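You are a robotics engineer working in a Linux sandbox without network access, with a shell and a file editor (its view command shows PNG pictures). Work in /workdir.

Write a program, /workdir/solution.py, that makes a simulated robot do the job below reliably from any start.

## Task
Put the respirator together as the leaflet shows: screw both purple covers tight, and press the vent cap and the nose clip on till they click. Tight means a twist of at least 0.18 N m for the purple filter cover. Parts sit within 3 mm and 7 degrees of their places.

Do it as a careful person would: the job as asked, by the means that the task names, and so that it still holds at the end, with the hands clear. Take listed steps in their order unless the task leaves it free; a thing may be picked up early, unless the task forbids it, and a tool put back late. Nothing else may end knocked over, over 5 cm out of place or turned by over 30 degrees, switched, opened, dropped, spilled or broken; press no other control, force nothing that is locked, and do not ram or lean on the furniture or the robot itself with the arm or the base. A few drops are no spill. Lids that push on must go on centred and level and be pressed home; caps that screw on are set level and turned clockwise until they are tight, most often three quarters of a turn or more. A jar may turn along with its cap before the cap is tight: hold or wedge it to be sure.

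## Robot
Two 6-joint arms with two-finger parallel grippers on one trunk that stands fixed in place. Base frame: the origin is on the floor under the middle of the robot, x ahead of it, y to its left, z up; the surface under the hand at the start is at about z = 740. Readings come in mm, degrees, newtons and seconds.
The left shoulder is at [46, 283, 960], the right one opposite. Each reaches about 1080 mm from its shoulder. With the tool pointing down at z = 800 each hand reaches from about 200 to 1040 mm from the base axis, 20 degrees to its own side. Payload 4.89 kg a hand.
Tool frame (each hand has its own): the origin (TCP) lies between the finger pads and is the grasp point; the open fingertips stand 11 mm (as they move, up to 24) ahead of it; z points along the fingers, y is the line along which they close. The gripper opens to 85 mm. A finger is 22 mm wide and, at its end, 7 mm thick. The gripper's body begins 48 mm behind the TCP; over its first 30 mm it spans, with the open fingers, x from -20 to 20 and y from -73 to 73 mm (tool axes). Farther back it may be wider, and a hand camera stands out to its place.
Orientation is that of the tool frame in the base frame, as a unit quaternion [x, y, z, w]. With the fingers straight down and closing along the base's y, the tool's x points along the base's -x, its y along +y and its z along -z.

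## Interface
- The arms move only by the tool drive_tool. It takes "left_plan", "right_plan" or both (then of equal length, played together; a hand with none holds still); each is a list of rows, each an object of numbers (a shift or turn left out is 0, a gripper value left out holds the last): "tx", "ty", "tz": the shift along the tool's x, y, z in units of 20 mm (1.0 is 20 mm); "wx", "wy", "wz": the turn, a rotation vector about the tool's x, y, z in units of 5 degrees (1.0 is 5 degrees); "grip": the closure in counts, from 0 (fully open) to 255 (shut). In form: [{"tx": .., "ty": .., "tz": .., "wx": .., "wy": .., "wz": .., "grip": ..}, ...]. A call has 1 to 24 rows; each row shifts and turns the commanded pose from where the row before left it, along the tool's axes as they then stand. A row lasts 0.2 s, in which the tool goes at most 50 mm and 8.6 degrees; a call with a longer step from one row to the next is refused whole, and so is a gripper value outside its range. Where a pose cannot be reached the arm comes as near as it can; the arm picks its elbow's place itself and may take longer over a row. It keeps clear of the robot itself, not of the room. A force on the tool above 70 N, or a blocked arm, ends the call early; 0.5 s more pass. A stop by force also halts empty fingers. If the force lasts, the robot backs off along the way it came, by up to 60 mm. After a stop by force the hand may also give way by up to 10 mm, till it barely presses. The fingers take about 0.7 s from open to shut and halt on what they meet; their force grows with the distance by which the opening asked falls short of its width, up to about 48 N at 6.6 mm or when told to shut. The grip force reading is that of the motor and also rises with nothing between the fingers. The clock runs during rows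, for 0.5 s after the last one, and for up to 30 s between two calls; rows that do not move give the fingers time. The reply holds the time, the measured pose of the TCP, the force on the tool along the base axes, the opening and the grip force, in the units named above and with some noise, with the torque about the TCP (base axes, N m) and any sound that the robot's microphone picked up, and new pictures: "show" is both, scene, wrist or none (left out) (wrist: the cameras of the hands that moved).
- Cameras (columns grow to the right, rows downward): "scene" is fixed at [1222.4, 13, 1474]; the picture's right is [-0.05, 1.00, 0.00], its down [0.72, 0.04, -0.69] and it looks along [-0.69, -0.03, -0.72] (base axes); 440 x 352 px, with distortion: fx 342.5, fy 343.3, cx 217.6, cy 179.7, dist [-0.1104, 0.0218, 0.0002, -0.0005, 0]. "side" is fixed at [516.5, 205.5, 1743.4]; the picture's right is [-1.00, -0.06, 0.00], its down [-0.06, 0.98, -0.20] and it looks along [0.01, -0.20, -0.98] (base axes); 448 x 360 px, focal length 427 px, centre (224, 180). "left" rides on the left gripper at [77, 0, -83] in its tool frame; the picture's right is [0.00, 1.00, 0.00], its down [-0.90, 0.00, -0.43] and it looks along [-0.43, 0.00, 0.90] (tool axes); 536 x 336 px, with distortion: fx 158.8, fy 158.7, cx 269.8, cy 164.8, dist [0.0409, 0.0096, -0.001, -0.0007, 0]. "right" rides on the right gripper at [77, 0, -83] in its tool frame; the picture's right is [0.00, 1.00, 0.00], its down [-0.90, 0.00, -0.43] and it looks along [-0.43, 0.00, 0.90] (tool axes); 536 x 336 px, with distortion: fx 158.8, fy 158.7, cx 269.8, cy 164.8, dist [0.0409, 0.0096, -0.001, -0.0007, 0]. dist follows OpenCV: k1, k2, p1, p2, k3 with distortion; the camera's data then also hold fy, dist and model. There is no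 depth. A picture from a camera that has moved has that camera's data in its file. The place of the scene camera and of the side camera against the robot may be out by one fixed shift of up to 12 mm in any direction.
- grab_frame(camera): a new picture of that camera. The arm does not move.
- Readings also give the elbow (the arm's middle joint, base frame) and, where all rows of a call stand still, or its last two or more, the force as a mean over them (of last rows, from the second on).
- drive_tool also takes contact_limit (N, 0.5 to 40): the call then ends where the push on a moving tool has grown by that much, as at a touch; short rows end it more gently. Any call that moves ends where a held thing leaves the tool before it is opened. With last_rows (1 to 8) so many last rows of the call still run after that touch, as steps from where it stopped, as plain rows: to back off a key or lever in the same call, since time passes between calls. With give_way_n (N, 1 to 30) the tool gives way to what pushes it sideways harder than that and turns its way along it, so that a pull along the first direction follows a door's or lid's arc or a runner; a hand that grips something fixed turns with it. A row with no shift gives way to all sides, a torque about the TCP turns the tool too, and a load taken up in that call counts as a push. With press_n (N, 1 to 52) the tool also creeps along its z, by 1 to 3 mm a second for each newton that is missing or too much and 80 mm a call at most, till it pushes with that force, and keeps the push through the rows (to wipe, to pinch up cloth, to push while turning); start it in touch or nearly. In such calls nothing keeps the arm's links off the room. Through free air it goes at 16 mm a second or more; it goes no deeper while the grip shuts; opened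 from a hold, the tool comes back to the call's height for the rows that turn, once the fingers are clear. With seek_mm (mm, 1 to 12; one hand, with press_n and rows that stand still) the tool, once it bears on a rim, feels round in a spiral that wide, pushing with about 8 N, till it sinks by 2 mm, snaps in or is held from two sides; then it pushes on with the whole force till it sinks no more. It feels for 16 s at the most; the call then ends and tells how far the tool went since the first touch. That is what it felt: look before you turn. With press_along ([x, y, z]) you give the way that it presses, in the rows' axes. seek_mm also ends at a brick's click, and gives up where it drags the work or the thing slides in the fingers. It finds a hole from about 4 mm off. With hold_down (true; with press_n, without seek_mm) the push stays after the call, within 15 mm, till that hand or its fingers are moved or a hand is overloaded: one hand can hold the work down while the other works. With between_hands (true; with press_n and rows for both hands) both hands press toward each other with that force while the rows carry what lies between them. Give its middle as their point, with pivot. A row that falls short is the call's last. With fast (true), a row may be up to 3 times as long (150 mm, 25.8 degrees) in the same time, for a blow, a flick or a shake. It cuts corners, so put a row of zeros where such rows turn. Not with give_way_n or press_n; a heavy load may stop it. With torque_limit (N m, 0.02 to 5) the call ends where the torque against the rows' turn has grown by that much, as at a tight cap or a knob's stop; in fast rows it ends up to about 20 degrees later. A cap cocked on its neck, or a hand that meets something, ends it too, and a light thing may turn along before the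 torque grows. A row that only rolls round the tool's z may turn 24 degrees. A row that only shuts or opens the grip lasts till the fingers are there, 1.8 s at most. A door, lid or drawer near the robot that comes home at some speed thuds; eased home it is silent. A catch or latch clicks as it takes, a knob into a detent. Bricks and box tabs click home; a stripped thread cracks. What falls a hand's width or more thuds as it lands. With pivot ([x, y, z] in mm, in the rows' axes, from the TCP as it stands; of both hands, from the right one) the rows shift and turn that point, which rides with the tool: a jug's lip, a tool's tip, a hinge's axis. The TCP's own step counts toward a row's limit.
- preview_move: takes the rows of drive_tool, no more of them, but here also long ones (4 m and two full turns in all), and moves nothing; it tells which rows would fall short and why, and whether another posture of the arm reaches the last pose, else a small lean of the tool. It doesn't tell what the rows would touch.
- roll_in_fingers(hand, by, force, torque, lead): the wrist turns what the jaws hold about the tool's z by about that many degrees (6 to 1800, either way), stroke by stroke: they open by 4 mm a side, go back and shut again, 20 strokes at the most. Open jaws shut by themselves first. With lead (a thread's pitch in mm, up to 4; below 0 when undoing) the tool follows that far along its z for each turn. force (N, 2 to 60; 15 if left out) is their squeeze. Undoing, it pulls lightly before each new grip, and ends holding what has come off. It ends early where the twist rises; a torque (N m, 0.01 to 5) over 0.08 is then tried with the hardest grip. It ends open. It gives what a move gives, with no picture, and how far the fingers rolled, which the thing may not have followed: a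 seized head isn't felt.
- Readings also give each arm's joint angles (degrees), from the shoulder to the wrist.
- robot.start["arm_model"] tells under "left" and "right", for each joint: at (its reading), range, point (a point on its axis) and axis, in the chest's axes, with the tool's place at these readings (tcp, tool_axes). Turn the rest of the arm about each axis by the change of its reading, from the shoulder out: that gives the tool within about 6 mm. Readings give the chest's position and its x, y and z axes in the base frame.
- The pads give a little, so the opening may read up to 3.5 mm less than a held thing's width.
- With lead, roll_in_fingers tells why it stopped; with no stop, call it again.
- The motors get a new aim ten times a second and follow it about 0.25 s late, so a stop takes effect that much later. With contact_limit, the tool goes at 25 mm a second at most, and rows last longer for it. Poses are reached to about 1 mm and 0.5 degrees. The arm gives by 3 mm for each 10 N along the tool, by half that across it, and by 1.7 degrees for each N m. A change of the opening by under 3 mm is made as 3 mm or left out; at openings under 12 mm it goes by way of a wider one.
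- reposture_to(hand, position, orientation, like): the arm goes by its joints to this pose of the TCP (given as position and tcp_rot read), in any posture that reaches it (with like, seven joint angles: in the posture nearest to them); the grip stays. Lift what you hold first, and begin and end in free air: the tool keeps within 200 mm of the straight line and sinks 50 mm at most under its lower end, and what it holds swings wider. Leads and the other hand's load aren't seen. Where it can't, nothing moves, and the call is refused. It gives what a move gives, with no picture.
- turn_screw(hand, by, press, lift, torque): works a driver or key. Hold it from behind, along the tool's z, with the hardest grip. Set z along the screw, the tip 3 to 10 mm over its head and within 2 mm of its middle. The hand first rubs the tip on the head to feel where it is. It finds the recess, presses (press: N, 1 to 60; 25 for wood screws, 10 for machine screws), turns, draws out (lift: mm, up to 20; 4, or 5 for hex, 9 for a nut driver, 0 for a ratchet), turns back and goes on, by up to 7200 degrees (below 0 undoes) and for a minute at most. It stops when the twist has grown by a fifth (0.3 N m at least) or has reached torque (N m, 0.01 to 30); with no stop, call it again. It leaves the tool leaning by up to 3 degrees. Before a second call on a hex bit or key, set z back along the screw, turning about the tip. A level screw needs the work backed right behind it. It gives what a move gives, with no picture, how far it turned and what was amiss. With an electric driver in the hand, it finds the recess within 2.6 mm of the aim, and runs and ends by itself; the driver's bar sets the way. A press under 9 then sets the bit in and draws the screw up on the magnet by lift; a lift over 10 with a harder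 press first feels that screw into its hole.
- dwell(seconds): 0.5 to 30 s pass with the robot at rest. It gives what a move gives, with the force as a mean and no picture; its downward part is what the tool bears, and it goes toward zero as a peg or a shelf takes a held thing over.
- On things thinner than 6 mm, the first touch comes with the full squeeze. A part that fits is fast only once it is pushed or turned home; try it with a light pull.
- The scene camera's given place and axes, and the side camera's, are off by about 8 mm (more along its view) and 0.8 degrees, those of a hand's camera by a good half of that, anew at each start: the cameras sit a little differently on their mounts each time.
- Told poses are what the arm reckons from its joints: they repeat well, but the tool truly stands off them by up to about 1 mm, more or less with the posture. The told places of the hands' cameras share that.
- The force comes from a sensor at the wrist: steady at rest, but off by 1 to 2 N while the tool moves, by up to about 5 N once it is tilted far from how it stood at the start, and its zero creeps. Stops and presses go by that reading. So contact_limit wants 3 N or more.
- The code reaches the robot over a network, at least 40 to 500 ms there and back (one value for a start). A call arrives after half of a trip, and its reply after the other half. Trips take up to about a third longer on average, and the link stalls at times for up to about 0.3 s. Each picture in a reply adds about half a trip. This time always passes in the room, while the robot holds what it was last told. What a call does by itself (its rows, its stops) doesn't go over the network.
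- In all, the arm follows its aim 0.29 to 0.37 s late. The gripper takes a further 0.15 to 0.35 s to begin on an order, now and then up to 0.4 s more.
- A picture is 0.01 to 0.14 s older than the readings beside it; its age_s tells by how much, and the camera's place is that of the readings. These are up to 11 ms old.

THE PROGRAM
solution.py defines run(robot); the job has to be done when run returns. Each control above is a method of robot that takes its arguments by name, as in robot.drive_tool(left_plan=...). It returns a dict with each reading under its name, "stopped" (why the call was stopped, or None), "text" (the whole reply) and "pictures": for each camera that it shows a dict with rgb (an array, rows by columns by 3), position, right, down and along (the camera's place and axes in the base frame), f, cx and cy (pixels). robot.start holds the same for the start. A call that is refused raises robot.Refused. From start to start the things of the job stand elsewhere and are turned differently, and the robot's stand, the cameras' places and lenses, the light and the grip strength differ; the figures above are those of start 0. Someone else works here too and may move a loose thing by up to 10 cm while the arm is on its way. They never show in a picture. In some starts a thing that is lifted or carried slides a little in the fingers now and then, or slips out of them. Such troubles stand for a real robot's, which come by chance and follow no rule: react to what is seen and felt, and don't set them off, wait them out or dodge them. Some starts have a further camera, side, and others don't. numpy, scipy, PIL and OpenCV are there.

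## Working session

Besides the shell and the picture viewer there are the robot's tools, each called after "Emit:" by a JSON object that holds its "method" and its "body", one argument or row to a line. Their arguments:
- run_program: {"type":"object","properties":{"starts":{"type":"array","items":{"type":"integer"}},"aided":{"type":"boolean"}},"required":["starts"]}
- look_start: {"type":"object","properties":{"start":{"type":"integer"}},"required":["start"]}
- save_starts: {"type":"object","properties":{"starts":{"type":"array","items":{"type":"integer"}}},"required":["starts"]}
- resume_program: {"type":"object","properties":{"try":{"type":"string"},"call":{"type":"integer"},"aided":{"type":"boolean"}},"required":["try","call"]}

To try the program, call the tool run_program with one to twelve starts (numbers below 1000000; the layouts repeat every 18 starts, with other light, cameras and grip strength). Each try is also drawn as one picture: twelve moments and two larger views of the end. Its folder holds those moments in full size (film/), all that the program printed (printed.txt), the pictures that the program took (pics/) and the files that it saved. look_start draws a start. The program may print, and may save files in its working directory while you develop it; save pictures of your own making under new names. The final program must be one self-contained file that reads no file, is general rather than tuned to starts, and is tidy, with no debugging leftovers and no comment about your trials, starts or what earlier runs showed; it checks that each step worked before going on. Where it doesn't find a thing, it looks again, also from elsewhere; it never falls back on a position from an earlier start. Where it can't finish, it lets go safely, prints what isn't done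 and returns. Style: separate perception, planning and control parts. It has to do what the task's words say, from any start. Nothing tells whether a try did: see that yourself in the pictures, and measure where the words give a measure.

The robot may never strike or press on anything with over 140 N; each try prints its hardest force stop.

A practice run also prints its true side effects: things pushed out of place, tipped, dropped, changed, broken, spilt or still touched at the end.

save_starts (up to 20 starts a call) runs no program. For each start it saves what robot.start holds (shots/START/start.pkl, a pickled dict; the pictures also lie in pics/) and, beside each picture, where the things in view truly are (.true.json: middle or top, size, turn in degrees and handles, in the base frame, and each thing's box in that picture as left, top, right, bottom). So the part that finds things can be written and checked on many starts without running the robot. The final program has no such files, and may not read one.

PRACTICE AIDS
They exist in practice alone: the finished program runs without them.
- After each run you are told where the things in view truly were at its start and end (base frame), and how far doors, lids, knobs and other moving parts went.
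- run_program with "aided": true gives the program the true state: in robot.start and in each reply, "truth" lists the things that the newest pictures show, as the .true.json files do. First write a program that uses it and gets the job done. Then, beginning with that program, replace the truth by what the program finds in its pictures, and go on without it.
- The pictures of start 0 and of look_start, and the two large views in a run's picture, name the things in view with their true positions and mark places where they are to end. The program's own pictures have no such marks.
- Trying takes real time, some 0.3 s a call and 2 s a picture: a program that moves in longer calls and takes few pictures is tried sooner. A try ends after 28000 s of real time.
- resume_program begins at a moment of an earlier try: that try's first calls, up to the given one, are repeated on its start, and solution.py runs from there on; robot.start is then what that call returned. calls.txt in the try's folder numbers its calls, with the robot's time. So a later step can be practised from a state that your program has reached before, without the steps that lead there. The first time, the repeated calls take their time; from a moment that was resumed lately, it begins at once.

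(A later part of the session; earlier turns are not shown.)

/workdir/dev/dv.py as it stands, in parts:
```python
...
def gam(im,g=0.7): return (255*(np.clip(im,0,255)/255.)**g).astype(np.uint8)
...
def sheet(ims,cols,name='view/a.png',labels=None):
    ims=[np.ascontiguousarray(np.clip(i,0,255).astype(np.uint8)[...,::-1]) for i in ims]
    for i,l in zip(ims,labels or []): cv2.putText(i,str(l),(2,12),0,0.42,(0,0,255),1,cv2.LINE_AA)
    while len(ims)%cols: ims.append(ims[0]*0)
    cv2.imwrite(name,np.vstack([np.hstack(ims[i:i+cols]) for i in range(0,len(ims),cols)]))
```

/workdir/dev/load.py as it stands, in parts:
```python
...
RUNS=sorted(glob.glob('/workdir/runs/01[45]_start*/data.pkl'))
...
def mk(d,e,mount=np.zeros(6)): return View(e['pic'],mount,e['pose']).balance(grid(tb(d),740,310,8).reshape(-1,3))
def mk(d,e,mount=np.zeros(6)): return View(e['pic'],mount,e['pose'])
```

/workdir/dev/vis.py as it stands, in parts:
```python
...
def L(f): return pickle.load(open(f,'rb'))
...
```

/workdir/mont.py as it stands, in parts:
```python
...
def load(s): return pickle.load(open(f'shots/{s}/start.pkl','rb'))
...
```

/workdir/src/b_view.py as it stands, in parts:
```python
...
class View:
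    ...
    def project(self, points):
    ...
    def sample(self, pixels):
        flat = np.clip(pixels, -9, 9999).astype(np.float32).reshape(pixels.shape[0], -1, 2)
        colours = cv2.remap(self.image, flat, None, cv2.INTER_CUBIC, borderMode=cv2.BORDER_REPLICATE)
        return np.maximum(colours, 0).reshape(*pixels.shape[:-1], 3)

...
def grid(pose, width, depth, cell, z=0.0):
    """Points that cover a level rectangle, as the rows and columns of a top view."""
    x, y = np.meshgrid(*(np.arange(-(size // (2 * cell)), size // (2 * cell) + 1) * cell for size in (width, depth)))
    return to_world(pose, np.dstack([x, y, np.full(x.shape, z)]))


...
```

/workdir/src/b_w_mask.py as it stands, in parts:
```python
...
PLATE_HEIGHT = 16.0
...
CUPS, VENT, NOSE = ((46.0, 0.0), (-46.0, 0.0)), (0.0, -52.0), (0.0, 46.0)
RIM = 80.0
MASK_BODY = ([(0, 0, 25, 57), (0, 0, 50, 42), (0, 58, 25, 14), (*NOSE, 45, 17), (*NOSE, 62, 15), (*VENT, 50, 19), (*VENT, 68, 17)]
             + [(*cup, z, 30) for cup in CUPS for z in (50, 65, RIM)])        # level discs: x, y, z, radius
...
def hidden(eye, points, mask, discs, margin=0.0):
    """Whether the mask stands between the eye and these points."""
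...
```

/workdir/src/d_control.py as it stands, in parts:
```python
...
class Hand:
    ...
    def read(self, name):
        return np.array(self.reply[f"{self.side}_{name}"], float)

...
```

```bash
cd /workdir; ls; ls src dev runs; cat src/a_geometry.py
```

```text
dev
mont.py
pics
runs
sheet.py
shots
solution.py
src
start0
t.py
tru.py
tru2.py
tru3.py
view
dev:
arm2.py
base.py
cal0.pkl
cal1.pkl
cal2.pkl
collect.py
core.py
dv.py
e1.py
e10.py
e2.py
e3.py
e4.py
e4lib.py
e5.py
e6.py
e7.py
e7lib.py
e8.py
e9.py
load.py
mounts.pkl
reach.py
t_cal.py
t_cal2.py
t_cal3.py
vis.py

runs:
002_start1
003_start0
004_start0
005_start0
006_start0
007_start0
008_start0
009_start0
010_start0
011_start0
012_start0
013_start0
014_start19
014_start26
015_start21
015_start24
015_start27
015_start28
015_start31
015_start32
015_start35
015_start38
015_start41
015_start47

src:
a_geometry.py
b_view.py
b_w_mask.py
d_control.py
"""Puts a respirator together: valves, rings, nose clip, vent cap, cartridges, discs, covers.

Lengths are in mm, angles in degrees and forces in N, in the robot's base frame.
A pose is [x, y, z, yaw, lean_x, lean_y]: a place, a turn about the vertical, and then a tilt that
swings the downward axis toward the level vector `lean`, whose length is the angle.
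"""
from dataclasses import dataclass

import cv2
import numpy as np
from scipy.optimize import least_squares
from scipy.spatial.transform import Rotation

# ======================================================================================
# Geometry
# ======================================================================================

UP = np.array([0.0, 0.0, 1.0])
FLIP = np.diag([1.0, -1.0, -1.0])
CAMERA = np.array([77.0, 0.0, -83.0])       # a hand's camera, in the tool frame
TABLE = 740.0


def norm(v):
    return np.linalg.norm(v, axis=-1)


def unit(v):
    return v / np.maximum(norm(v), 1e-9)[..., None]


def wrap(angle, period=360.0):
    return (angle + period / 2) % period - period / 2


def bearing(angle):
    return np.array([np.cos(np.radians(angle)), np.sin(np.radians(angle))])


def turn(degrees):
    return Rotation.from_rotvec(np.radians(degrees)).as_matrix()


def make_pose(xy, z, yaw=0.0, lean=(0.0, 0.0)):
    return np.array([xy[0], xy[1], z, yaw, lean[0], lean[1]], float)


def raised(pose, height):
    return pose + [0, 0, height, 0, 0, 0]


def axes(pose):
    """Axes of a thing at this pose; its z points up."""
    return turn([pose[5], -pose[4], 0]) @ turn([0, 0, pose[3]])


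def tool_axes(pose):
    """Axes of a tool at this pose; its z points down and its camera lies toward the yaw."""
    return axes(pose) @ FLIP


def pose_from_axes(place, frame, near_yaw=0.0):
    lean = -unit(frame[:2, 2]) * np.degrees(np.arccos(np.clip(frame[2, 2], -1, 1)))
    level = turn([lean[1], -lean[0], 0]).T @ frame
    yaw = np.degrees(np.arctan2(level[1, 0], level[0, 0]))
    return np.r_[place, near_yaw + wrap(yaw - near_yaw), lean]


def to_world(pose, points):
    return np.asarray(points, float) @ axes(pose).T + pose[:3]


def to_local(pose, points):
    return (np.asarray(points, float) - pose[:3]) @ axes(pose)


def circle(radius, z, count=60):
    """Points of a circle and their outward normals."""
    out = np.c_[bearing(np.arange(count) * 360 / count).T, np.zeros(count)]
    return out * radius + z * UP, out


def rounded(width, depth, radius, z, step=3.0):
    """Points of a rectangle with round corners and their outward normals."""
    points, normals = [], []
    for side in range(4):
        a, b = (width / 2, depth / 2) if side % 2 == 0 else (depth / 2, width / 2)
        count = max(1, round(2 * (b - radius) / step))
        along = ((np.arange(count) + 0.5) / count * 2 - 1) * (b - radius)
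        bend = max(2, round(radius * np.pi / 2 / step))
        arc = np.c_[bearing((np.arange(bend) + 0.5) * 90 / bend).T, np.zeros(bend)]
        frame = turn([0, 0, 90 * side]).T
        points += [np.c_[np.full(count, a), along, np.full(count, z)] @ frame,
                   (arc * radius + [a - radius, b - radius, z]) @ frame]
        normals += [np.tile(frame[0], (count, 1)), arc @ frame]
    return np.vstack(points), np.vstack(normals)


def tip_ahead(opening):
    """How far the fingertips stand ahead of the TCP."""
    return np.interp(opening, [0, 18.4, 32.4, 45.4, 58.3, 72.4, 85.3], [24.2, 24.2, 23.4, 21.9, 19.3, 15.6, 11.0])


class Reach:
    """Closed-form reach of one arm, from the model that the robot gives."""

    def __init__(self, start, side):
        model = start["arm_model"][side]
        chest, origin = np.array(start["chest axes"]).T, np.array(start["chest position"])
        point, axis = np.array(model["point"]) @ chest.T + origin, np.array(model["axis"]) @ chest.T
        across = axis[1]
        self.base = np.r_[point[0, :2], point[1, 2]]
        self.span = sum(norm(np.cross(point[b] - point[a], across)) for a, b in ((1, 3), (3, 4)))
        self.offset = (point[6] - point[0]) @ across
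        self.link = abs((point[6] - point[5]) @ axis[5])
        self.tool = abs((chest @ model["tcp"] + origin - point[5]) @ axis[6])
        self.roll_limit = model["range"][6][1]

    def _wrist(self, pose):
        down = tool_axes(pose)[:, 2]
        wrist = pose[:3] - self.tool * down - self.base
        heading = np.degrees(np.arctan2(wrist[1], wrist[0]) - np.arcsin(np.clip(self.offset / norm(wrist[:2]), -1, 1)))
        across = np.r_[bearing(heading + 90), 0]
        return wrist - self.link * unit(np.cross(down, across)) - self.offset * across, heading

    def heading(self, xy):
        """Bearing along which the arm stretches to this place."""
        return self._wrist(make_pose(xy, TABLE))[1]

    def roll(self, pose):
        """Angle of the last joint, clockwise from above."""
        return self._wrist(pose)[1] + 180 - pose[3]

    def slack(self, pose):
        """Length that the arm has to spare at this pose; far below zero where the wrist can't roll so far."""
        if abs(self.roll(pose)) > self.roll_limit - 9:
            return -999.0
        return self.span - norm(self._wrist(pose)[0])
```

```bash
cd /workdir; cat src/b_view.py; cat src/b_w_mask.py
```

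```text
# ======================================================================================
# Perception
# ======================================================================================

FINGER_ROW = 180                            # below this row a hand's picture may show its own fingers


class View:
    """A picture with its camera; `tool` is the pose of the hand that carries the camera."""

    def __init__(self, picture, mount=np.zeros(6), tool=None):
        self.tool = tool
        self.focal = np.array([picture["f"], picture.get("fy", picture["f"])])
        self.centre = np.array([picture["cx"], picture["cy"]])
        self.distortion = np.array(picture.get("dist", np.zeros(5)), float)
        self.told_eye = np.array(picture["position"], float)
        left, _, right = np.linalg.svd(np.column_stack([picture["right"], picture["down"], picture["along"]]))
        self.told_frame = left @ right
        self.set_mount(mount)
        self.image = cv2.GaussianBlur(picture["rgb"].astype(np.float32), (0, 0), 0.6)
        self.board = self._board_colour()

    def _board_colour(self):
        colours = self.image[::3, ::3].reshape(-1, 3)
        strength = (colours[:, 1] - colours[:, 0] - abs(colours[:, 2] - colours[:, 1])) / level(colours)
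        teal = colours[strength > max(0.6 * np.percentile(strength, 97), 0.08)]
        return np.median(teal, axis=0) if len(teal) > 50 else np.array([100.0, 150.0, 150.0])

    def set_mount(self, mount):
        self.eye = self.told_eye + self.told_frame @ mount[:3]
        self.frame = self.told_frame @ turn(mount[3:])

    def project(self, points):
        local = (np.asarray(points, float) - self.eye) @ self.frame
        depth = np.maximum(local[..., 2], 1e-3)
        x, y = local[..., 0] / depth, local[..., 1] / depth
        k1, k2, p1, p2, k3 = self.distortion
        r2 = np.minimum(x * x + y * y, 5)
        gain = 1 + r2 * (k1 + r2 * (k2 + r2 * k3))
        return np.stack([x * gain + 2 * p1 * x * y + p2 * (r2 + 2 * x * x),
                         y * gain + p1 * (r2 + 2 * y * y) + 2 * p2 * x * y], -1) * self.focal + self.centre

    def sees(self, points):
        rows = self.image.shape[0] if self.tool is None else FINGER_ROW
        pixels = self.project(points)
        return np.all((pixels > 2) & (pixels < [self.image.shape[1] - 3, rows - 3]), axis=-1)

    def sample(self, pixels):
        flat = np.clip(pixels, -9, 9999).astype(np.float32).reshape(pixels.shape[0], -1, 2)
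        colours = cv2.remap(self.image, flat, None, cv2.INTER_CUBIC, borderMode=cv2.BORDER_REPLICATE)
        return np.maximum(colours, 0).reshape(*pixels.shape[:-1], 3)

    def tint(self, name, colours):
        """How much of a named tint colours have, from 0 to 1, with the board's colour as the yardstick."""
        (r, g, b), (r0, g0, b0) = (np.moveaxis(c / level(c)[..., None], -1, 0) for c in (colours, self.board))
        b = b + g0 - b0
        teal = (g - r) / (g0 - r0)
        values = {
            "teal": lambda: np.minimum(2.5 * teal - 0.75, 2 - 10 * abs(b - g)),
            "plain": lambda: np.minimum(1.75 - 2.5 * teal, 2 - 6 * np.maximum(r - g, abs(b - g))),
            "blue": lambda: np.minimum((b - g - 0.03) / 0.12, (g - r) / 0.15 - 0.5),
            "orange": lambda: np.minimum((r - b - 0.1) / 0.2, (r - g - 0.25 * (r - b)) / 0.06 + 0.5),
            "yellow": lambda: np.minimum((r - b - 0.1) / 0.2, (0.3 * (r - b) - r + g) / 0.06 + 0.5),
            "purple": lambda: (np.minimum(r, b) - g - 0.03) / 0.1,
        }
        return np.clip(values[name](), 0, 1).astype(np.float32)

    def brightness(self, colours):
        """Against the board's, as a logarithm."""
        return np.log(level(colours) / level(self.board)).astype(np.float32)


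def level(colours):
    return colours.mean(-1) + 15


def grid(pose, width, depth, cell, z=0.0):
    """Points that cover a level rectangle, as the rows and columns of a top view."""
    x, y = np.meshgrid(*(np.arange(-(size // (2 * cell)), size // (2 * cell) + 1) * cell for size in (width, depth)))
    return to_world(pose, np.dstack([x, y, np.full(x.shape, z)]))


def mean_over(image, shape):
    """At each place of a top view, the mean over a shape that is centred there."""
    return cv2.filter2D(image, -1, shape.astype(np.float32) / max(shape.sum(), 1), borderType=cv2.BORDER_REPLICATE)


def box_distance(points, width, depth, radius=0.0):
    """Signed distance from a rectangle with round corners."""
    excess = np.abs(points[..., :2]) - [width / 2 - radius, depth / 2 - radius]
    return norm(np.maximum(excess, 0)) + np.minimum(excess.max(-1), 0) - radius


def find_edges(view, points, normals, judge, reach):
    """Looks across an expected outline for its edge. Gives the edge's pixels, its normals there and weights."""
    pixels = view.project(points)
    along = unit(view.project(points + 0.1 * np.cross(UP, normals)) - pixels)
    across = np.c_[along[:, 1], -along[:, 0]]
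    across *= np.sign(((view.project(points + 0.1 * normals) - pixels) * across).sum(1))[:, None]
    steps = np.arange(-reach - 3, reach + 3.01, 0.5)
    profile = view.sample(pixels[:, None] + steps[:, None] * across[:, None])
    inner, outer, steps = profile[:, :-8], profile[:, 8:], steps[4:-4]
    slope = np.abs(((profile[:, 3:-5] - profile[:, 5:-3]) * unit(inner - outer)).sum(2))
    fitting = np.clip(judge(inner, outer), 0, 1)
    peak = np.zeros(slope.shape, bool)
    peak[:, 1:-1] = (slope[:, 1:-1] >= slope[:, :-2]) & (slope[:, 1:-1] > slope[:, 2:]) & (slope[:, 1:-1] > 2)
    score = peak * np.sqrt(slope) * fitting * np.exp(-0.5 * (steps / reach) ** 2)
    row, best = np.arange(len(pixels)), np.clip(score.argmax(1), 1, len(steps) - 2)
    before, top, after = (slope[row, best + k] for k in (-1, 0, 1))
    shift = steps[best] + np.clip(0.25 * (before - after) / np.minimum(before - 2 * top + after, -1e-6), -0.5, 0.5)
    weight = fitting[row, best] * (score[row, best] > 0) * np.minimum(1, top / 8)
    return pixels + shift[:, None] * across, across, weight


def misfit(view, points, edges):
    pixels, across, weight = edges
    return (((view.project(points) - pixels) * across).sum(1) * weight)[weight > 0]


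def fit_outline(view, outline, pose, find, free):
    """Moves the free values of a pose till an outline lies on the edges that `find` gives.

    Also tells which share of the outline was found there.
    """
    pose = pose.copy()
    for reach in (3.0, 2.0, 1.5):
        edges = find(pose, reach)

        def residuals(change):
            trial = pose.copy()
            trial[free] += change
            return np.r_[misfit(view, to_world(trial, outline), edges), 0.01 * change]

        solution = least_squares(residuals, np.zeros(len(free)), loss="cauchy", f_scale=0.2 * reach)
        pose[free] += solution.x
    off = np.abs(misfit(view, to_world(pose, outline), (edges[0], edges[1], 1.0 * (edges[2] > 0.2))))
    return pose, np.sum(off < 0.8) / len(outline)


# ---- The board and the mask. Their poses, and those of loose parts, lie at their feet. ----

BOARD = (760.0, 330.0)
BOARD_HEIGHT = 9.0
PLATE = (149.4, 159.4, 20.4)                # the white plate that the mask is strapped to
PLATE_HEIGHT = 16.0
PLATE_OUTLINE = rounded(*PLATE, PLATE_HEIGHT)
CUPS, VENT, NOSE = ((46.0, 0.0), (-46.0, 0.0)), (0.0, -52.0), (0.0, 46.0)
RIM = 80.0
MASK_BODY = ([(0, 0, 25, 57), (0, 0, 50, 42), (0, 58, 25, 14), (*NOSE, 45, 17), (*NOSE, 62, 15), (*VENT, 50, 19), (*VENT, 68, 17)]
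             + [(*cup, z, 30) for cup in CUPS for z in (50, 65, RIM)])        # level discs: x, y, z, radius


def find_board(views):
    """The board's rough pose, with its y pointing away from the robot, or None."""
    cell = 8.0
    points = grid(make_pose((650, 0), TABLE + BOARD_HEIGHT), 1500, 1700, cell)
    seen = [view.sees(points) for view in views]
    teal = sum(view.tint("teal", view.sample(view.project(points))) * part for view, part in zip(views, seen))
    teal = (teal / np.maximum(sum(seen), 1)).astype(np.float32)
    offsets = grid(np.zeros(6), 900, 900, cell)
    best, found = 0.2, None
    for yaw in np.arange(0, 180, 1.5):
        distance = box_distance(to_local(make_pose((0, 0), 0, yaw), offsets), *BOARD)
        score = mean_over(teal, distance < 0) - 0.3 * mean_over(teal, (distance > 0) & (distance < 30))
        if score.max() > best:
            best, place = score.max(), points.reshape(-1, 3)[score.argmax()]
            found = make_pose(place, place[2], yaw if bearing(yaw + 90) @ place[:2] > 0 else yaw + 180)
    return found


def fit_board(views, board):
    """Refines the board's pose on its edges."""
    outline, normals = rounded(*BOARD, 1.0, 0.0, step=10.0)
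    board = board.copy()
    for reach in (12.0, 5.0, 2.0):
        points, out = to_world(board, outline), normals @ axes(board).T
        edges = []
        for view in views:
            pixels, across, weight = find_edges(view, points, out, lambda i, o: view.tint("teal", i) - view.tint("teal", o), reach)
            edges.append((pixels, across, weight * view.sees(points) * (((view.eye - points) * out).sum(1) < 0)))

        def residuals(change):
            trial = to_world(board + [change[0], change[1], 0, change[2], 0, 0], outline)
            return np.concatenate([misfit(view, trial, edge) for view, edge in zip(views, edges)] + [0.02 * change])

        board[[0, 1, 3]] += least_squares(residuals, np.zeros(3), loss="cauchy", f_scale=0.3 * reach).x
    return board


def hidden(eye, points, mask, discs, margin=0.0):
    """Whether the mask stands between the eye and these points."""
    eye, points = to_local(mask, eye), to_local(mask, points)
    behind = np.zeros(points.shape[:-1], bool)
    for x, y, z, radius in discs:
        share = ((z - points[..., 2]) / (eye[2] - points[..., 2]))[..., None]
        behind |= norm((points + share * (eye - points))[..., :2] - (x, y)) < radius + margin
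    return behind


def match_mask(view, near, span, yaws, discs):
    """Searches a top view around a pose for the mask's light plate and dark body. Gives a score and the pose."""
    cell = 2.5
    points = grid(make_pose(near, near[2]), 2 * span + 260, 2 * span + 260, cell, PLATE_HEIGHT)
    colours, seen = view.sample(view.project(points)), view.sees(points)
    teal = np.where(seen, view.tint("teal", colours), 0.5).astype(np.float32)
    light = (np.clip(view.brightness(colours), -0.8, 0.3) * seen).astype(np.float32)
    patch = grid(make_pose(near, near[2]), 260, 260, cell, PLATE_HEIGHT)
    best = (-np.inf, near)
    for yaw in yaws:
        pose = make_pose(near, near[2], yaw)
        distance = box_distance(to_local(pose, patch), *PLATE)
        body, bare_body = hidden(view.eye, patch, pose, discs), hidden(view.eye, patch, pose, MASK_BODY)
        plate, around = (distance < 0) & ~body, (distance > 0) & (distance < 14) & ~body
        score = mean_over(teal, around) - mean_over(teal, plate) + mean_over(light, plate) - mean_over(light, bare_body)
        score[norm(points[..., :2] - near[:2]) > span] = -np.inf
        best = max(best, (score.max(), make_pose(points.reshape(-1, 3)[score.argmax()], near[2], yaw)), key=lambda b: b[0])
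    return best


def plate_edges(view, mask, discs, reach):
    """The plate's edges that face away from the camera: there nothing but its top meets the board."""
    points, out = to_world(mask, PLATE_OUTLINE[0]), PLATE_OUTLINE[1] @ axes(mask).T

    def judge(inner, outer):
        return np.minimum(2 * (view.tint("plain", inner) - view.tint("plain", outer)) - 0.3,
                          (view.brightness(inner) - view.brightness(outer) + 0.25) / 0.15)

    pixels, across, weight = find_edges(view, points, out, judge, reach)
    far = ((view.eye - points) * out).sum(1) < -3
    return pixels, across, weight * far * view.sees(points) * ~hidden(view.eye, points, mask, discs, 1.5)


def fit_mask(view, mask, discs):
    return fit_outline(view, PLATE_OUTLINE[0], mask, lambda pose, reach: plate_edges(view, pose, discs, reach), [0, 1, 3])


def calibrate(views, mask, discs):
    """Finds how a hand's camera sits on its mount, and the mask's pose, from several views of the plate."""
    yaws = mask[3] + np.arange(-9, 10, 3)
    poses = [fit_mask(view, match_mask(view, mask, 35, yaws, discs)[1], discs)[0] for view in views]
    edges = [plate_edges(view, pose, discs, 2.0) for view, pose in zip(views, poses)]

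    def placed(values):
        for view in views:
            view.set_mount(values[:6])
        return mask + [values[6], values[7], 0, values[8], 0, 0]

    def residuals(values):
        points = to_world(placed(values), PLATE_OUTLINE[0])
        return np.concatenate([misfit(view, points, edge) for view, edge in zip(views, edges)] + [0.05 * values[:6]])

    values = np.zeros(9)
    for scale in (3.0, 0.6, 0.3):
        solution = least_squares(residuals, values, loss="cauchy", f_scale=scale)
        values = solution.x
        edges = [plate_edges(view, placed(values), discs, 1.5 + scale / 2) for view in views]
    return values[:6], placed(values), np.sum(np.abs(solution.fun) < 0.5) / len(views) / len(PLATE_OUTLINE[0])
```

```bash
cd /workdir; cat src/d_control.py; cat dev/load.py dev/dv.py dev/t_cal.py dev/t_cal2.py; cat dev/collect.py
```

```text
# ======================================================================================
# Control
# ======================================================================================


class Blocked(Exception):
    """A move that should have been free was stopped."""


class Dropped(Exception):
    """The held part left the fingers."""


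class Hand:
    """One arm with its gripper and camera."""

    def __init__(self, robot, side):
        self.robot, self.side = robot, side
        self.reach = Reach(robot.start, side)
        self.reply = robot.start
        self.aim = make_pose((0, 0), 0, 180)        # the commanded pose, as far as it is known
        self.aim = self.pose
        self.mount = np.zeros(6)                    # how the camera sits off its told place
        self.clicked = False

    def read(self, name):
        return np.array(self.reply[f"{self.side}_{name}"], float)

    @property
    def pose(self):
        frame = Rotation.from_quat(self.read("tcp_rot")).as_matrix() @ FLIP
        return pose_from_axes(self.read("position"), frame, self.aim[3])

    @property
    def opening(self):
        return float(self.read("gripper_width"))

    def _take(self, reply):
        self.reply = reply
        heard = " ".join(line for line in reply["text"].splitlines() if "heard" in line)
        self.clicked |= "snap" in heard or "click" in heard
        return reply["stopped"]

    def _drive(self, rows, **options):
        stopped = self._take(self.robot.drive_tool(**{self.side + "_plan": rows}, **options))
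        if stopped and "left the tool" in stopped:
            self.aim = self.pose
            raise Dropped()
        return stopped

    def _rows(self, path, step):
        rows, at = [], self.aim
        for goal in path:
            change = goal - at
            count = int(np.ceil(max(norm(change[:3]) / step, norm(change[3:]) / 7.5, 0.01)))
            for _ in range(count):
                frame, after = tool_axes(at), at + change / count
                spin = Rotation.from_matrix(frame.T @ tool_axes(after)).as_rotvec(degrees=True)
                values = np.r_[(after - at)[:3] @ frame / 20, spin / 5]
                rows.append(dict(zip(("tx", "ty", "tz", "wx", "wy", "wz"), values.tolist())))
                at = after
        return rows

    def _follow(self, path, step, **options):
        rows = self._rows(path, step)
        for first in range(0, len(rows), 24):
            stopped = self._drive(rows[first:first + 24], **options)
            if stopped:
                self.aim = self.pose
                return stopped
        self.aim = np.array(path[-1], float)
        return None

    def move(self, *path, step=45.0):
        """Goes through poses in free air, and learns from where the tool ends what was truly commanded."""
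        if self._follow(path, step):
            raise Blocked()
        error = self.pose - self.aim
        self.aim = self.aim + error * np.repeat([1 if norm(error[:3]) > 1.5 else 0.3, 1 if norm(error[3:]) > 1 else 0.3], 3)

    def feel(self, goal, step=1.0, force=4.0):
        """Goes straight toward a pose and stops at a touch, which it tells."""
        start = self.aim
        if not self._follow([goal], step, contact_limit=force):
            return False
        way = unit((goal - start)[:3])
        self.aim = np.r_[start[:3] + way * ((self.pose - start)[:3] @ way), goal[3:]]
        return True

    def grip(self, opening):
        counts = np.interp(opening, [0, 4.3, 11.2, 18.4, 32.4, 45.4, 58.3, 72.4, 85.3],
                           [255, 240, 220, 200, 160, 120, 80, 40, 0])
        self._drive([{"grip": float(counts)}])

    def rest(self):
        self._take(self.robot.dwell(seconds=0.5))

    def look(self):
        self.rest()
        return View(self.robot.grab_frame(camera=self.side)["pictures"][self.side], self.mount, self.pose)

import sys; sys.path.insert(0,'/workdir/dev'); sys.path.insert(0,'/workdir')
from dv import *
import os
for f in sorted(glob.glob('/workdir/src/[ab]*.py')): exec(compile(open(f).read(),f,'exec'))
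RUNS=sorted(glob.glob('/workdir/runs/01[45]_start*/data.pkl'))
def tb(d):
    b=[t for t in d['truth'] if 'board' in t['name']][0]; return make_pose(b['centre'],749,b['yaw'])
def tm(d):
    b=[t for t in d['truth'] if 'mask' in t['name']][0]; return make_pose(b['centre'],749,b['yaw'])
def mk(d,e,mount=np.zeros(6)): return View(e['pic'],mount,e['pose']).balance(grid(tb(d),740,310,8).reshape(-1,3))
def mk(d,e,mount=np.zeros(6)): return View(e['pic'],mount,e['pose'])
import pickle, glob, numpy as np, cv2
def L(f): return pickle.load(open(f,'rb'))
def gam(im,g=0.7): return (255*(np.clip(im,0,255)/255.)**g).astype(np.uint8)
def up(im,k): return cv2.resize(im,None,fx=k,fy=k,interpolation=cv2.INTER_CUBIC)
def sheet(ims,cols,name='view/a.png',labels=None):
    ims=[np.ascontiguousarray(np.clip(i,0,255).astype(np.uint8)[...,::-1]) for i in ims]
    for i,l in zip(ims,labels or []): cv2.putText(i,str(l),(2,12),0,0.42,(0,0,255),1,cv2.LINE_AA)
    while len(ims)%cols: ims.append(ims[0]*0)
    cv2.imwrite(name,np.vstack([np.hstack(ims[i:i+cols]) for i in range(0,len(ims),cols)]))
exec(open('dev/load.py').read())
import time
np.set_printoptions(suppress=True,linewidth=200,precision=2)
for s in range(18):
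    d=L(f'shots/{s}/start.pkl'); from tru import truth
    t=time.time(); b=find_board([View(p,tool=None if k in('scene','side') else np.zeros(6)) for k,p in d['pictures'].items()])
    T=[t for t in truth(s) if 'board' in t['name']][0]; print(s,(b[:2]-T['centre'][:2]).round(),wrap(b[3]-T['yaw']),end=' | ')
print(time.time()-t)
out={}
for f in RUNS:
    d=L(f); M=tm(d); o={}
    for side in('right','left'):
        vs=[mk(d,e) for e in d['log'] if e['tag']=='plate' and e['side']==side]; t=time.time()
        near=M+[8,-9,0,0,0,0]; sc=[match_mask(vs[0],near,35,M[3]+k+np.arange(-44,45,4),MASK_BODY) for k in(0,90,180,270)]
        mount,m,q=calibrate(vs,sc[0][1],MASK_BODY); per=[fit_mask(v,m,MASK_BODY) for v in vs]; o[side]=(mount,m)
        print(f.split('start')[1][:2],side[0],np.array([x[0] for x in sc]),mount,(m-M)[[0,1,3]],round(q,2),'per view',np.array([norm((p[0]-m)[:2]) for p in per]).max().round(2),min(p[1] for p in per).round(2),round(time.time()-t,1))
    vs=[mk(d,e,o[e['side']][0]) for e in d['log'] if e['tag']=='survey']
    print('     board',(fit_board(vs,tb(d)+[9,-7,0,1.5,0,0])-tb(d))[[0,1,3]]); out[f]=o
pickle.dump(out,open('dev/mounts.pkl','wb'))
exec(open('dev/load.py').read())
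np.set_printoptions(suppress=True,linewidth=200,precision=2)
MO=L('dev/mounts.pkl'); ims=[]
for f in [RUNS[i] for i in (2,9,11)]:
    d=L(f)
    for side in('right','left'):
        mount,m=MO[f][side]; R=Reach(d['start'],side)
        print(f[-16:-9],side)
        for e in d['log']:
            if e['tag']=='plate' and e['side']==side:
                v=mk(d,e,mount); p,q=fit_mask(v,m,MASK_BODY); ed=plate_edges(v,p,MASK_BODY,1.5)
                p2,_=fit_outline(v,PLATE_OUTLINE[0],m,lambda pose,reach:plate_edges(v,pose,MASK_BODY,reach),[0,1,2,3])
                print('   ',int(R.roll(e['pose'])),int(v.eye[2]-749),int(norm(e['pose'][4:])),(p-m)[[0,1,3]],round(q,2),np.median(abs(misfit(v,to_world(p,PLATE_OUTLINE[0]),ed))).round(2),(p2-m)[:4],e['pic'].get('age_s'))
                if len(ims)<12 and v.eye[2]<1000: ims+=[gam(v.sample(v.project(grid(m,200,200,.5,z))))[::-1] for z in(16,66)]
sheet(ims[:8],4)
import pickle
class View:
    def __init__(s,pic,mount,pose): s.pic=pic; s.pose=pose
def run(robot):
    H={s:Hand(robot,s) for s in('left','right')}; log=[]; T={}
    def note(tr):
        for t in tr or []:
            for k in [k for k in T if k[0]==t['name'] and np.hypot(k[1]-t['centre'][0],k[2]-t['centre'][1])<8]: del T[k]
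            T[(t['name'],)+tuple(t['centre'][:2])]=t
    note(robot.start['truth'])
    def snap(h,tag,**k):
        h.rest(); r=robot.grab_frame(camera=h.side); note(r['truth'])
        log.append(dict(tag=tag,side=h.side,pic=r['pictures'][h.side],pose=h.pose,truth=r['truth'],**k))
    def overhead(h,P,height,yaw,extra=0,back=0):
        for lean in range(0,36,4):
            tilt=lean*bearing(h.reach.heading(P[:2]))+extra*bearing(yaw); p=make_pose((0,0),0,yaw,tilt)
            p[:3]=P+height*UP-tool_axes(p)@CAMERA+np.r_[back*bearing(yaw),0]
            if h.reach.slack(p)>12 and tilt@bearing(yaw)>-3: return p
    def go(h,p):
        z=max(min(p[2],h.aim[2]),900); a=h.aim.copy(); b=p.copy(); a[2]=max(a[2],z); b[2]=max(b[2],z); h.move(a,b,p); 
        if norm((h.pose-p)[:3])>1.5: print('miss',(h.pose-p).round(1),h.reach.slack(p)); h.move(p)
    def park(h): go(h,make_pose((420,480*(1 if h.side=='left' else -1)),1080,180))
    find=lambda n:[t for t in T.values() if n in t['name']]
    b=find('board')[0]; B=make_pose(b['centre'][:2],749,b['yaw']); m=find('mask')[0]; M=np.r_[m['centre'][:2],749]
    park(H['left'])
    for side,xs,yaw in(('right',(270,100),225),('left',(-270,-100),45)):
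        h=H[side]
        for x in xs:
            go(h,overhead(h,to_world(B,[x,0,0]),300,yaw)); snap(h,'survey')
        hd=h.reach.heading(M[:2])
        for roll,height,extra,back in[(-155,230,0,20),(-155,310,16,0),(-90,310,0,20),(-90,230,12,0),(0,230,0,20),(0,300,0,-0),(90,230,0,20),(90,310,12,0),(155,310,0,20),(155,230,16,0)][::1 if side=='right' else -1]:
            p=overhead(h,M,height,hd+180-roll,extra,back)
            if p is None: print('no view',side,roll,height); continue
            go(h,p); snap(h,'plate')
        parts=[t for t in T.values() if t['name'].split()[0] in('blue','orange','grey','white','purple','silver','yellow') and abs(t['centre'][2]-760)<20 and np.all(np.abs(to_local(B,t['centre'])[:2])<[400,185])]
        for t in sorted(parts,key=lambda t:to_local(B,t['centre'])[0]):
            P=np.r_[t['centre'][:2],749]
            if (to_local(B,P)[0]>-60)!=(side=='right'): continue
            ps=[overhead(h,P,190,h.reach.heading(P[:2])+180-r) for r in(np.random.uniform(-150,150),np.sign(h.reach.roll(h.aim))*150)]
            p=[p for p in ps if p is not None][0]
            if norm(P-M)<170: p[2]=max(p[2],880)
            go(h,p); snap(h,'top',name=t['name'],at=t['centre'])
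            if t['tilt']>10:
                for yaw2,back in((45,60),(225,60),(135,70),(135,-50)):
                    p=overhead(h,P,170,yaw2,0,back)
                    if p is not None: go(h,p); snap(h,'tilted',name=t['name'],at=t['centre'])
        park(h)
    start={k:v for k,v in robot.start.items()}
    pickle.dump(dict(start=start,log=log,truth=list(T.values())),open('data.pkl','wb'))
```

View /workdir/start0/pics/000_scene.png

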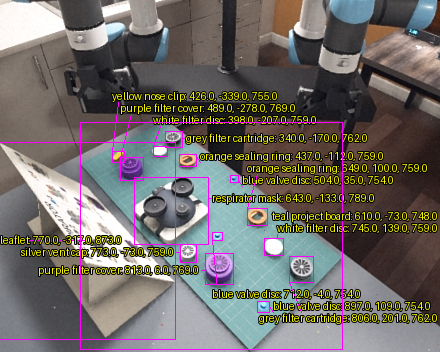

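```bash
cd /workdir; cat dev/t_cal3.py; cat tru.py; python3 - <<'E'
exec(open('dev/load.py').read())
d=L(RUNS[0])
for t in d['truth']: print(t)
print(d['start'].keys())
print([(e['tag'],e['side']) for e in d['log']])
print({k:v for k,v in d['log'][0]['pic'].items() if k!='rgb'})
E
cat dev/vis.py | head -150
```

```text
exec(open('dev/load.py').read())
np.set_printoptions(suppress=True,linewidth=200,precision=2)
MO=L('dev/mounts.pkl'); res=[]
P0=PLATE_OUTLINE[0]
for f in RUNS:
    d=L(f)
    for side in('right','left'):
        mount,m=MO[f][side]; vs=[mk(d,e,mount) for e in d['log'] if e['tag']=='plate' and e['side']==side]
        E=[plate_edges(v,fit_mask(v,m,MASK_BODY)[0],MASK_BODY,1.5) for v in vs]
        def pts(x): return to_world(m+[x[6],x[7],x[9],x[8],0,0],P0*[1+x[10]/149.4,1+x[11]/159.4,1])
        def r(x):
            for v in vs: v.set_mount(x[:6])
            return np.concatenate([misfit(v,pts(x),e) for v,e in zip(vs,E)]+[0.01*x[:6]])
        s=least_squares(r,np.r_[mount,np.zeros(6)],loss='cauchy',f_scale=.3); res.append(s.x)
        print(f[-16:-9],side[0],s.x[:6],'dz,w,h',s.x[9:],np.median(abs(s.fun)).round(3))
res=np.array(res); print(res.mean(0),res.std(0))
import json, glob, numpy as np, pickle
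def truth(s):
    seen={}
    for f in sorted(glob.glob(f'shots/{s}/pics/*.true.json')):
        for t in json.load(open(f))['things']:
            seen[(t['name'],tuple(t['centre']))]=t
    return list(seen.values())
if __name__=='__main__':
  for s in range(18):
    T=truth(s)
    b=[t for t in T if 'board' in t['name']][0]
    a=np.radians(b['yaw']); R=np.array([[np.cos(a),np.sin(a)],[-np.sin(a),np.cos(a)]])
    d=pickle.load(open(f'shots/{s}/start.pkl','rb'))
    print('== start',s,'board',b['centre'],b['yaw'],b['size'],b['foot_top_z'],'L',d['left_position'],d['left_tcp_rot'],'R',d['right_position'],d['right_tcp_rot'],d['chest position'])
    for t in sorted(T,key=lambda t:t['name']):
        if t is b: continue
        q=R@(np.array(t['centre'][:2])-b['centre'][:2])
        if s<2 or t['name'] in('leaflet','respirator mask'): print('   ',t['name'],t['centre'],'board',np.round(q),'yaw',t['yaw'],'rel',(t['yaw']-b['yaw']+180)%360-180,t['size'],t['tilt'],t['foot_top_z'])
    print('   n',len(T), set(t['name'] for t in T)-set(t['name'] for t in truth(0)))
{'name': 'black packet', 'centre': [1257.0, 192.0, 749.0], 'size': [70.0, 50.0, 18.0], 'yaw': -132.0, 'tilt': 0, 'foot_top_z': [740.0, 758.0]}
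{'name': 'small red hexagon', 'centre': [1197.0, 259.0, 748.0], 'size': [54.0, 47.0, 17.0], 'yaw': -135.0, 'tilt': 0, 'foot_top_z': [740.0, 757.0]}
{'name': 'respirator mask', 'centre': [783.0, -42.0, 789.0], 'size': [152.0, 160.0, 80.0], 'yaw': -115.0, 'tilt': 0, 'foot_top_z': [749.0, 829.0]}
{'name': 'blue valve disc', 'centre': [895.0, 31.0, 754.0], 'size': [24.0, 24.0, 11.0], 'yaw': -107.0, 'tilt': 0, 'foot_top_z': [749.0, 760.0]}
{'name': 'blue valve disc', 'centre': [454.0, -58.0, 751.0], 'size': [24.0, 24.0, 11.0], 'yaw': 72.0, 'tilt': 37, 'foot_top_z': [737.0, 766.0]}
{'name': 'blue valve disc', 'centre': [438.0, -153.0, 754.0], 'size': [24.0, 24.0, 11.0], 'yaw': -154.0, 'tilt': 0, 'foot_top_z': [749.0, 760.0]}
{'name': 'orange sealing ring', 'centre': [755.0, 136.0, 759.0], 'size': [51.0, 51.0, 5.0], 'yaw': -135.0, 'tilt': 0, 'foot_top_z': [757.0, 762.0]}
{'name': 'grey filter cartridge', 'centre': [639.0, -165.0, 762.0], 'size': [52.0, 52.0, 26.0], 'yaw': -119.0, 'tilt': 0, 'foot_top_z': [749.0, 775.0]}
{'name': 'white filter disc', 'centre': [851.0, 175.0, 759.0], 'size': [46.0, 46.0, 5.0], 'yaw': -135.0, 'tilt': 0, 'foot_top_z': [757.0, 762.0]}
{'name': 'orange sealing ring', 'centre': [543.0, -76.0, 759.0], 'size': [51.0, 51.0, 5.0], 'yaw': -135.0, 'tilt': 0, 'foot_top_z': [757.0, 762.0]}
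{'name': 'grey filter cartridge', 'centre': [710.0, -229.0, 762.0], 'size': [52.0, 52.0, 26.0], 'yaw': 120.0, 'tilt': 0, 'foot_top_z': [749.0, 775.0]}
{'name': 'white filter disc', 'centre': [504.0, -172.0, 759.0], 'size': [46.0, 46.0, 5.0], 'yaw': -135.0, 'tilt': 0, 'foot_top_z': [757.0, 762.0]}
{'name': 'purple filter cover', 'centre': [890.0, 259.0, 769.0], 'size': [66.0, 66.0, 41.0], 'yaw': 175.0, 'tilt': 0, 'foot_top_z': [749.0, 790.0]}
{'name': 'purple filter cover', 'centre': [550.0, -320.0, 769.0], 'size': [66.0, 66.0, 41.0], 'yaw': 10.0, 'tilt': 0, 'foot_top_z': [749.0, 790.0]}
{'name': 'silver vent cap', 'centre': [1018.0, 54.0, 759.0], 'size': [39.0, 39.0, 21.0], 'yaw': -17.0, 'tilt': 0, 'foot_top_z': [749.0, 770.0]}
{'name': 'yellow nose clip', 'centre': [651.0, 47.0, 755.0], 'size': [40.0, 20.0, 12.0], 'yaw': -62.0, 'tilt': 0, 'foot_top_z': [749.0, 761.0]}
{'name': 'teal project board', 'centre': [716.0, -37.0, 748.0], 'size': [760.0, 330.0, 17.0], 'yaw': -135.0, 'tilt': 0, 'foot_top_z': [740.0, 757.0]}
{'name': 'leaflet', 'centre': [906.0, -268.0, 873.0], 'size': [420.0, 193.0, 265.0], 'yaw': -134.0, 'tilt': 0, 'foot_top_z': [740.0, 1005.0]}
dict_keys(['stopped', 'text', 'time', 'left_position', 'left_tcp_rot', 'left_ft_force', 'left_moment', 'left_gripper_width', 'left_grip_force', 'left_joint angles', 'left_elbow', 'right_position', 'right_tcp_rot', 'right_ft_force', 'right_moment', 'right_gripper_width', 'right_grip_force', 'right_joint angles', 'right_elbow', 'chest position', 'chest axes', 'truth', 'pictures', 'arm_model'])
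[('survey', 'right'), ('survey', 'right'), ('plate', 'right'), ('plate', 'right'), ('plate', 'right'), ('plate', 'right'), ('plate', 'right'), ('plate', 'right'), ('plate', 'right'), ('plate', 'right'), ('plate', 'right'), ('top', 'right'), ('top', 'right'), ('top', 'right'), ('top', 'right'), ('top', 'right'), ('tilted', 'right'), ('tilted', 'right'), ('tilted', 'right'), ('tilted', 'right'), ('top', 'right'), ('top', 'right'), ('top', 'right'), ('survey', 'left'), ('survey', 'left'), ('plate', 'left'), ('plate', 'left'), ('plate', 'left'), ('plate', 'left'), ('plate', 'left'), ('plate', 'left'), ('plate', 'left'), ('plate', 'left'), ('top', 'left'), ('top', 'left'), ('top', 'left'), ('top', 'left'), ('top', 'left')]
{'position': array([ 525.2, -227.9, 1048.9]), 'right': array([-7.062e-01,  7.080e-01, -4.000e-04]), 'down': array([0.6385, 0.6372, 0.4316]), 'along': array([ 0.3059,  0.3046, -0.902 ]), 'f': 158.8, 'cx': 269.8, 'cy': 164.8, 'fy': 158.7, 'dist': array([ 0.0409,  0.0096, -0.001 , -0.0007,  0.    ]), 'model': 'radial', 'age_s': 0.051}
import numpy as np, cv2, pickle
def project(pic,P):
    P=np.asarray(P,float); d=P-pic['position']
    x=d@pic['right']; y=d@pic['down']; z=d@pic['along']; x=x/z; y=y/z
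    if 'dist' in pic:
        k1,k2,p1,p2,k3=pic['dist']; r2=x*x+y*y; g=1+r2*(k1+r2*(k2+r2*k3))
        x,y=x*g+2*p1*x*y+p2*(r2+2*x*x), y*g+p1*(r2+2*y*y)+2*p2*x*y
    return np.stack([pic['f']*x+pic['cx'],pic.get('fy',pic['f'])*y+pic['cy']],-1)
def rectify(pic,c,u,v,w,h,res,interp=cv2.INTER_CUBIC):
    a=(np.arange(int(w/res))+.5)*res-w/2; b=(np.arange(int(h/res))+.5)*res-h/2
    P=np.array(c)+a[None,:,None]*np.array(u)+b[:,None,None]*np.array(v)
    m=project(pic,P).astype(np.float32)
    return cv2.remap(pic['rgb'],m[...,0],m[...,1],interp)[...,::-1]
def L(f): return pickle.load(open(f,'rb'))
from scipy.spatial.transform import Rotation as Rot
from scipy.optimize import least_squares
from scipy import ndimage
def fix(pic,x):
    C=np.column_stack([pic['right'],pic['down'],pic['along']]); q=dict(pic)
    q['position']=pic['position']+C@x[:3]; C=C@Rot.from_rotvec(x[3:6]).as_matrix(); q['right'],q['down'],q['along']=C.T
    return q
def gam(im,g=0.6): return (255*(np.clip(im,0,255)/255.)**g).astype(np.uint8)
def up(im,k): return cv2.resize(im,None,fx=k,fy=k,interpolation=cv2.INTER_CUBIC)
```

```bash
cd /workdir; python3 - <<'E'
import re
s=open('src/b_w_mask.py').read()
s=s.replace("PLATE = (149.4, 159.4, 20.4) ","PLATE = (150.0, 160.0, 20.5) ").replace("PLATE_HEIGHT = 16.0","PLATE_HEIGHT = 18.2")
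a=s.index("MASK_BODY = ("); b=s.index("\n\n\ndef find_board")
s=s[:a]+'''MASK_BODY = ([(0, -12, 20, 58), (0, 20, 20, 40), (0, 45, 20, 27), (0, -4, 50, 42),        # level discs: x, y, z, radius
              (*NOSE, 45, 17), (*NOSE, 62, 15), (*VENT, 50, 19), (*VENT, 68, 17)]
             + [(*cup, z, 30) for cup in CUPS for z in (50, 65, RIM)])'''+s[b:]
a=s.index("def fit_board"); b=s.index("def hidden")
s=s[:a]+s[b:]
open('src/b_w_mask.py','w').write(s)
E
cat > dev/t_mask.py <<'E'
exec(open('dev/load.py').read())
MO=L('dev/mounts.pkl'); ims=[]
for f in [RUNS[i] for i in (2,9)]:
    d=L(f)
    for side in('right',):
        mount,m=MO[f][side]
        for e in [e for e in d['log'] if e['tag']=='plate' and e['side']==side][:6]:
            v=mk(d,e,mount); g=grid(m,220,220,.7,PLATE_HEIGHT); im=gam(v.sample(v.project(g)),.6)
            h=hidden(v.eye,g,m,MASK_BODY).astype(np.uint8); cs,_=cv2.findContours(h,cv2.RETR_LIST,cv2.CHAIN_APPROX_NONE); im=np.ascontiguousarray(im); cv2.drawContours(im,cs,-1,(255,0,0),1)
            ims.append(im[::-1])
sheet(ims,4)
E
python3 dev/t_mask.py
```

```text
(no output)
```

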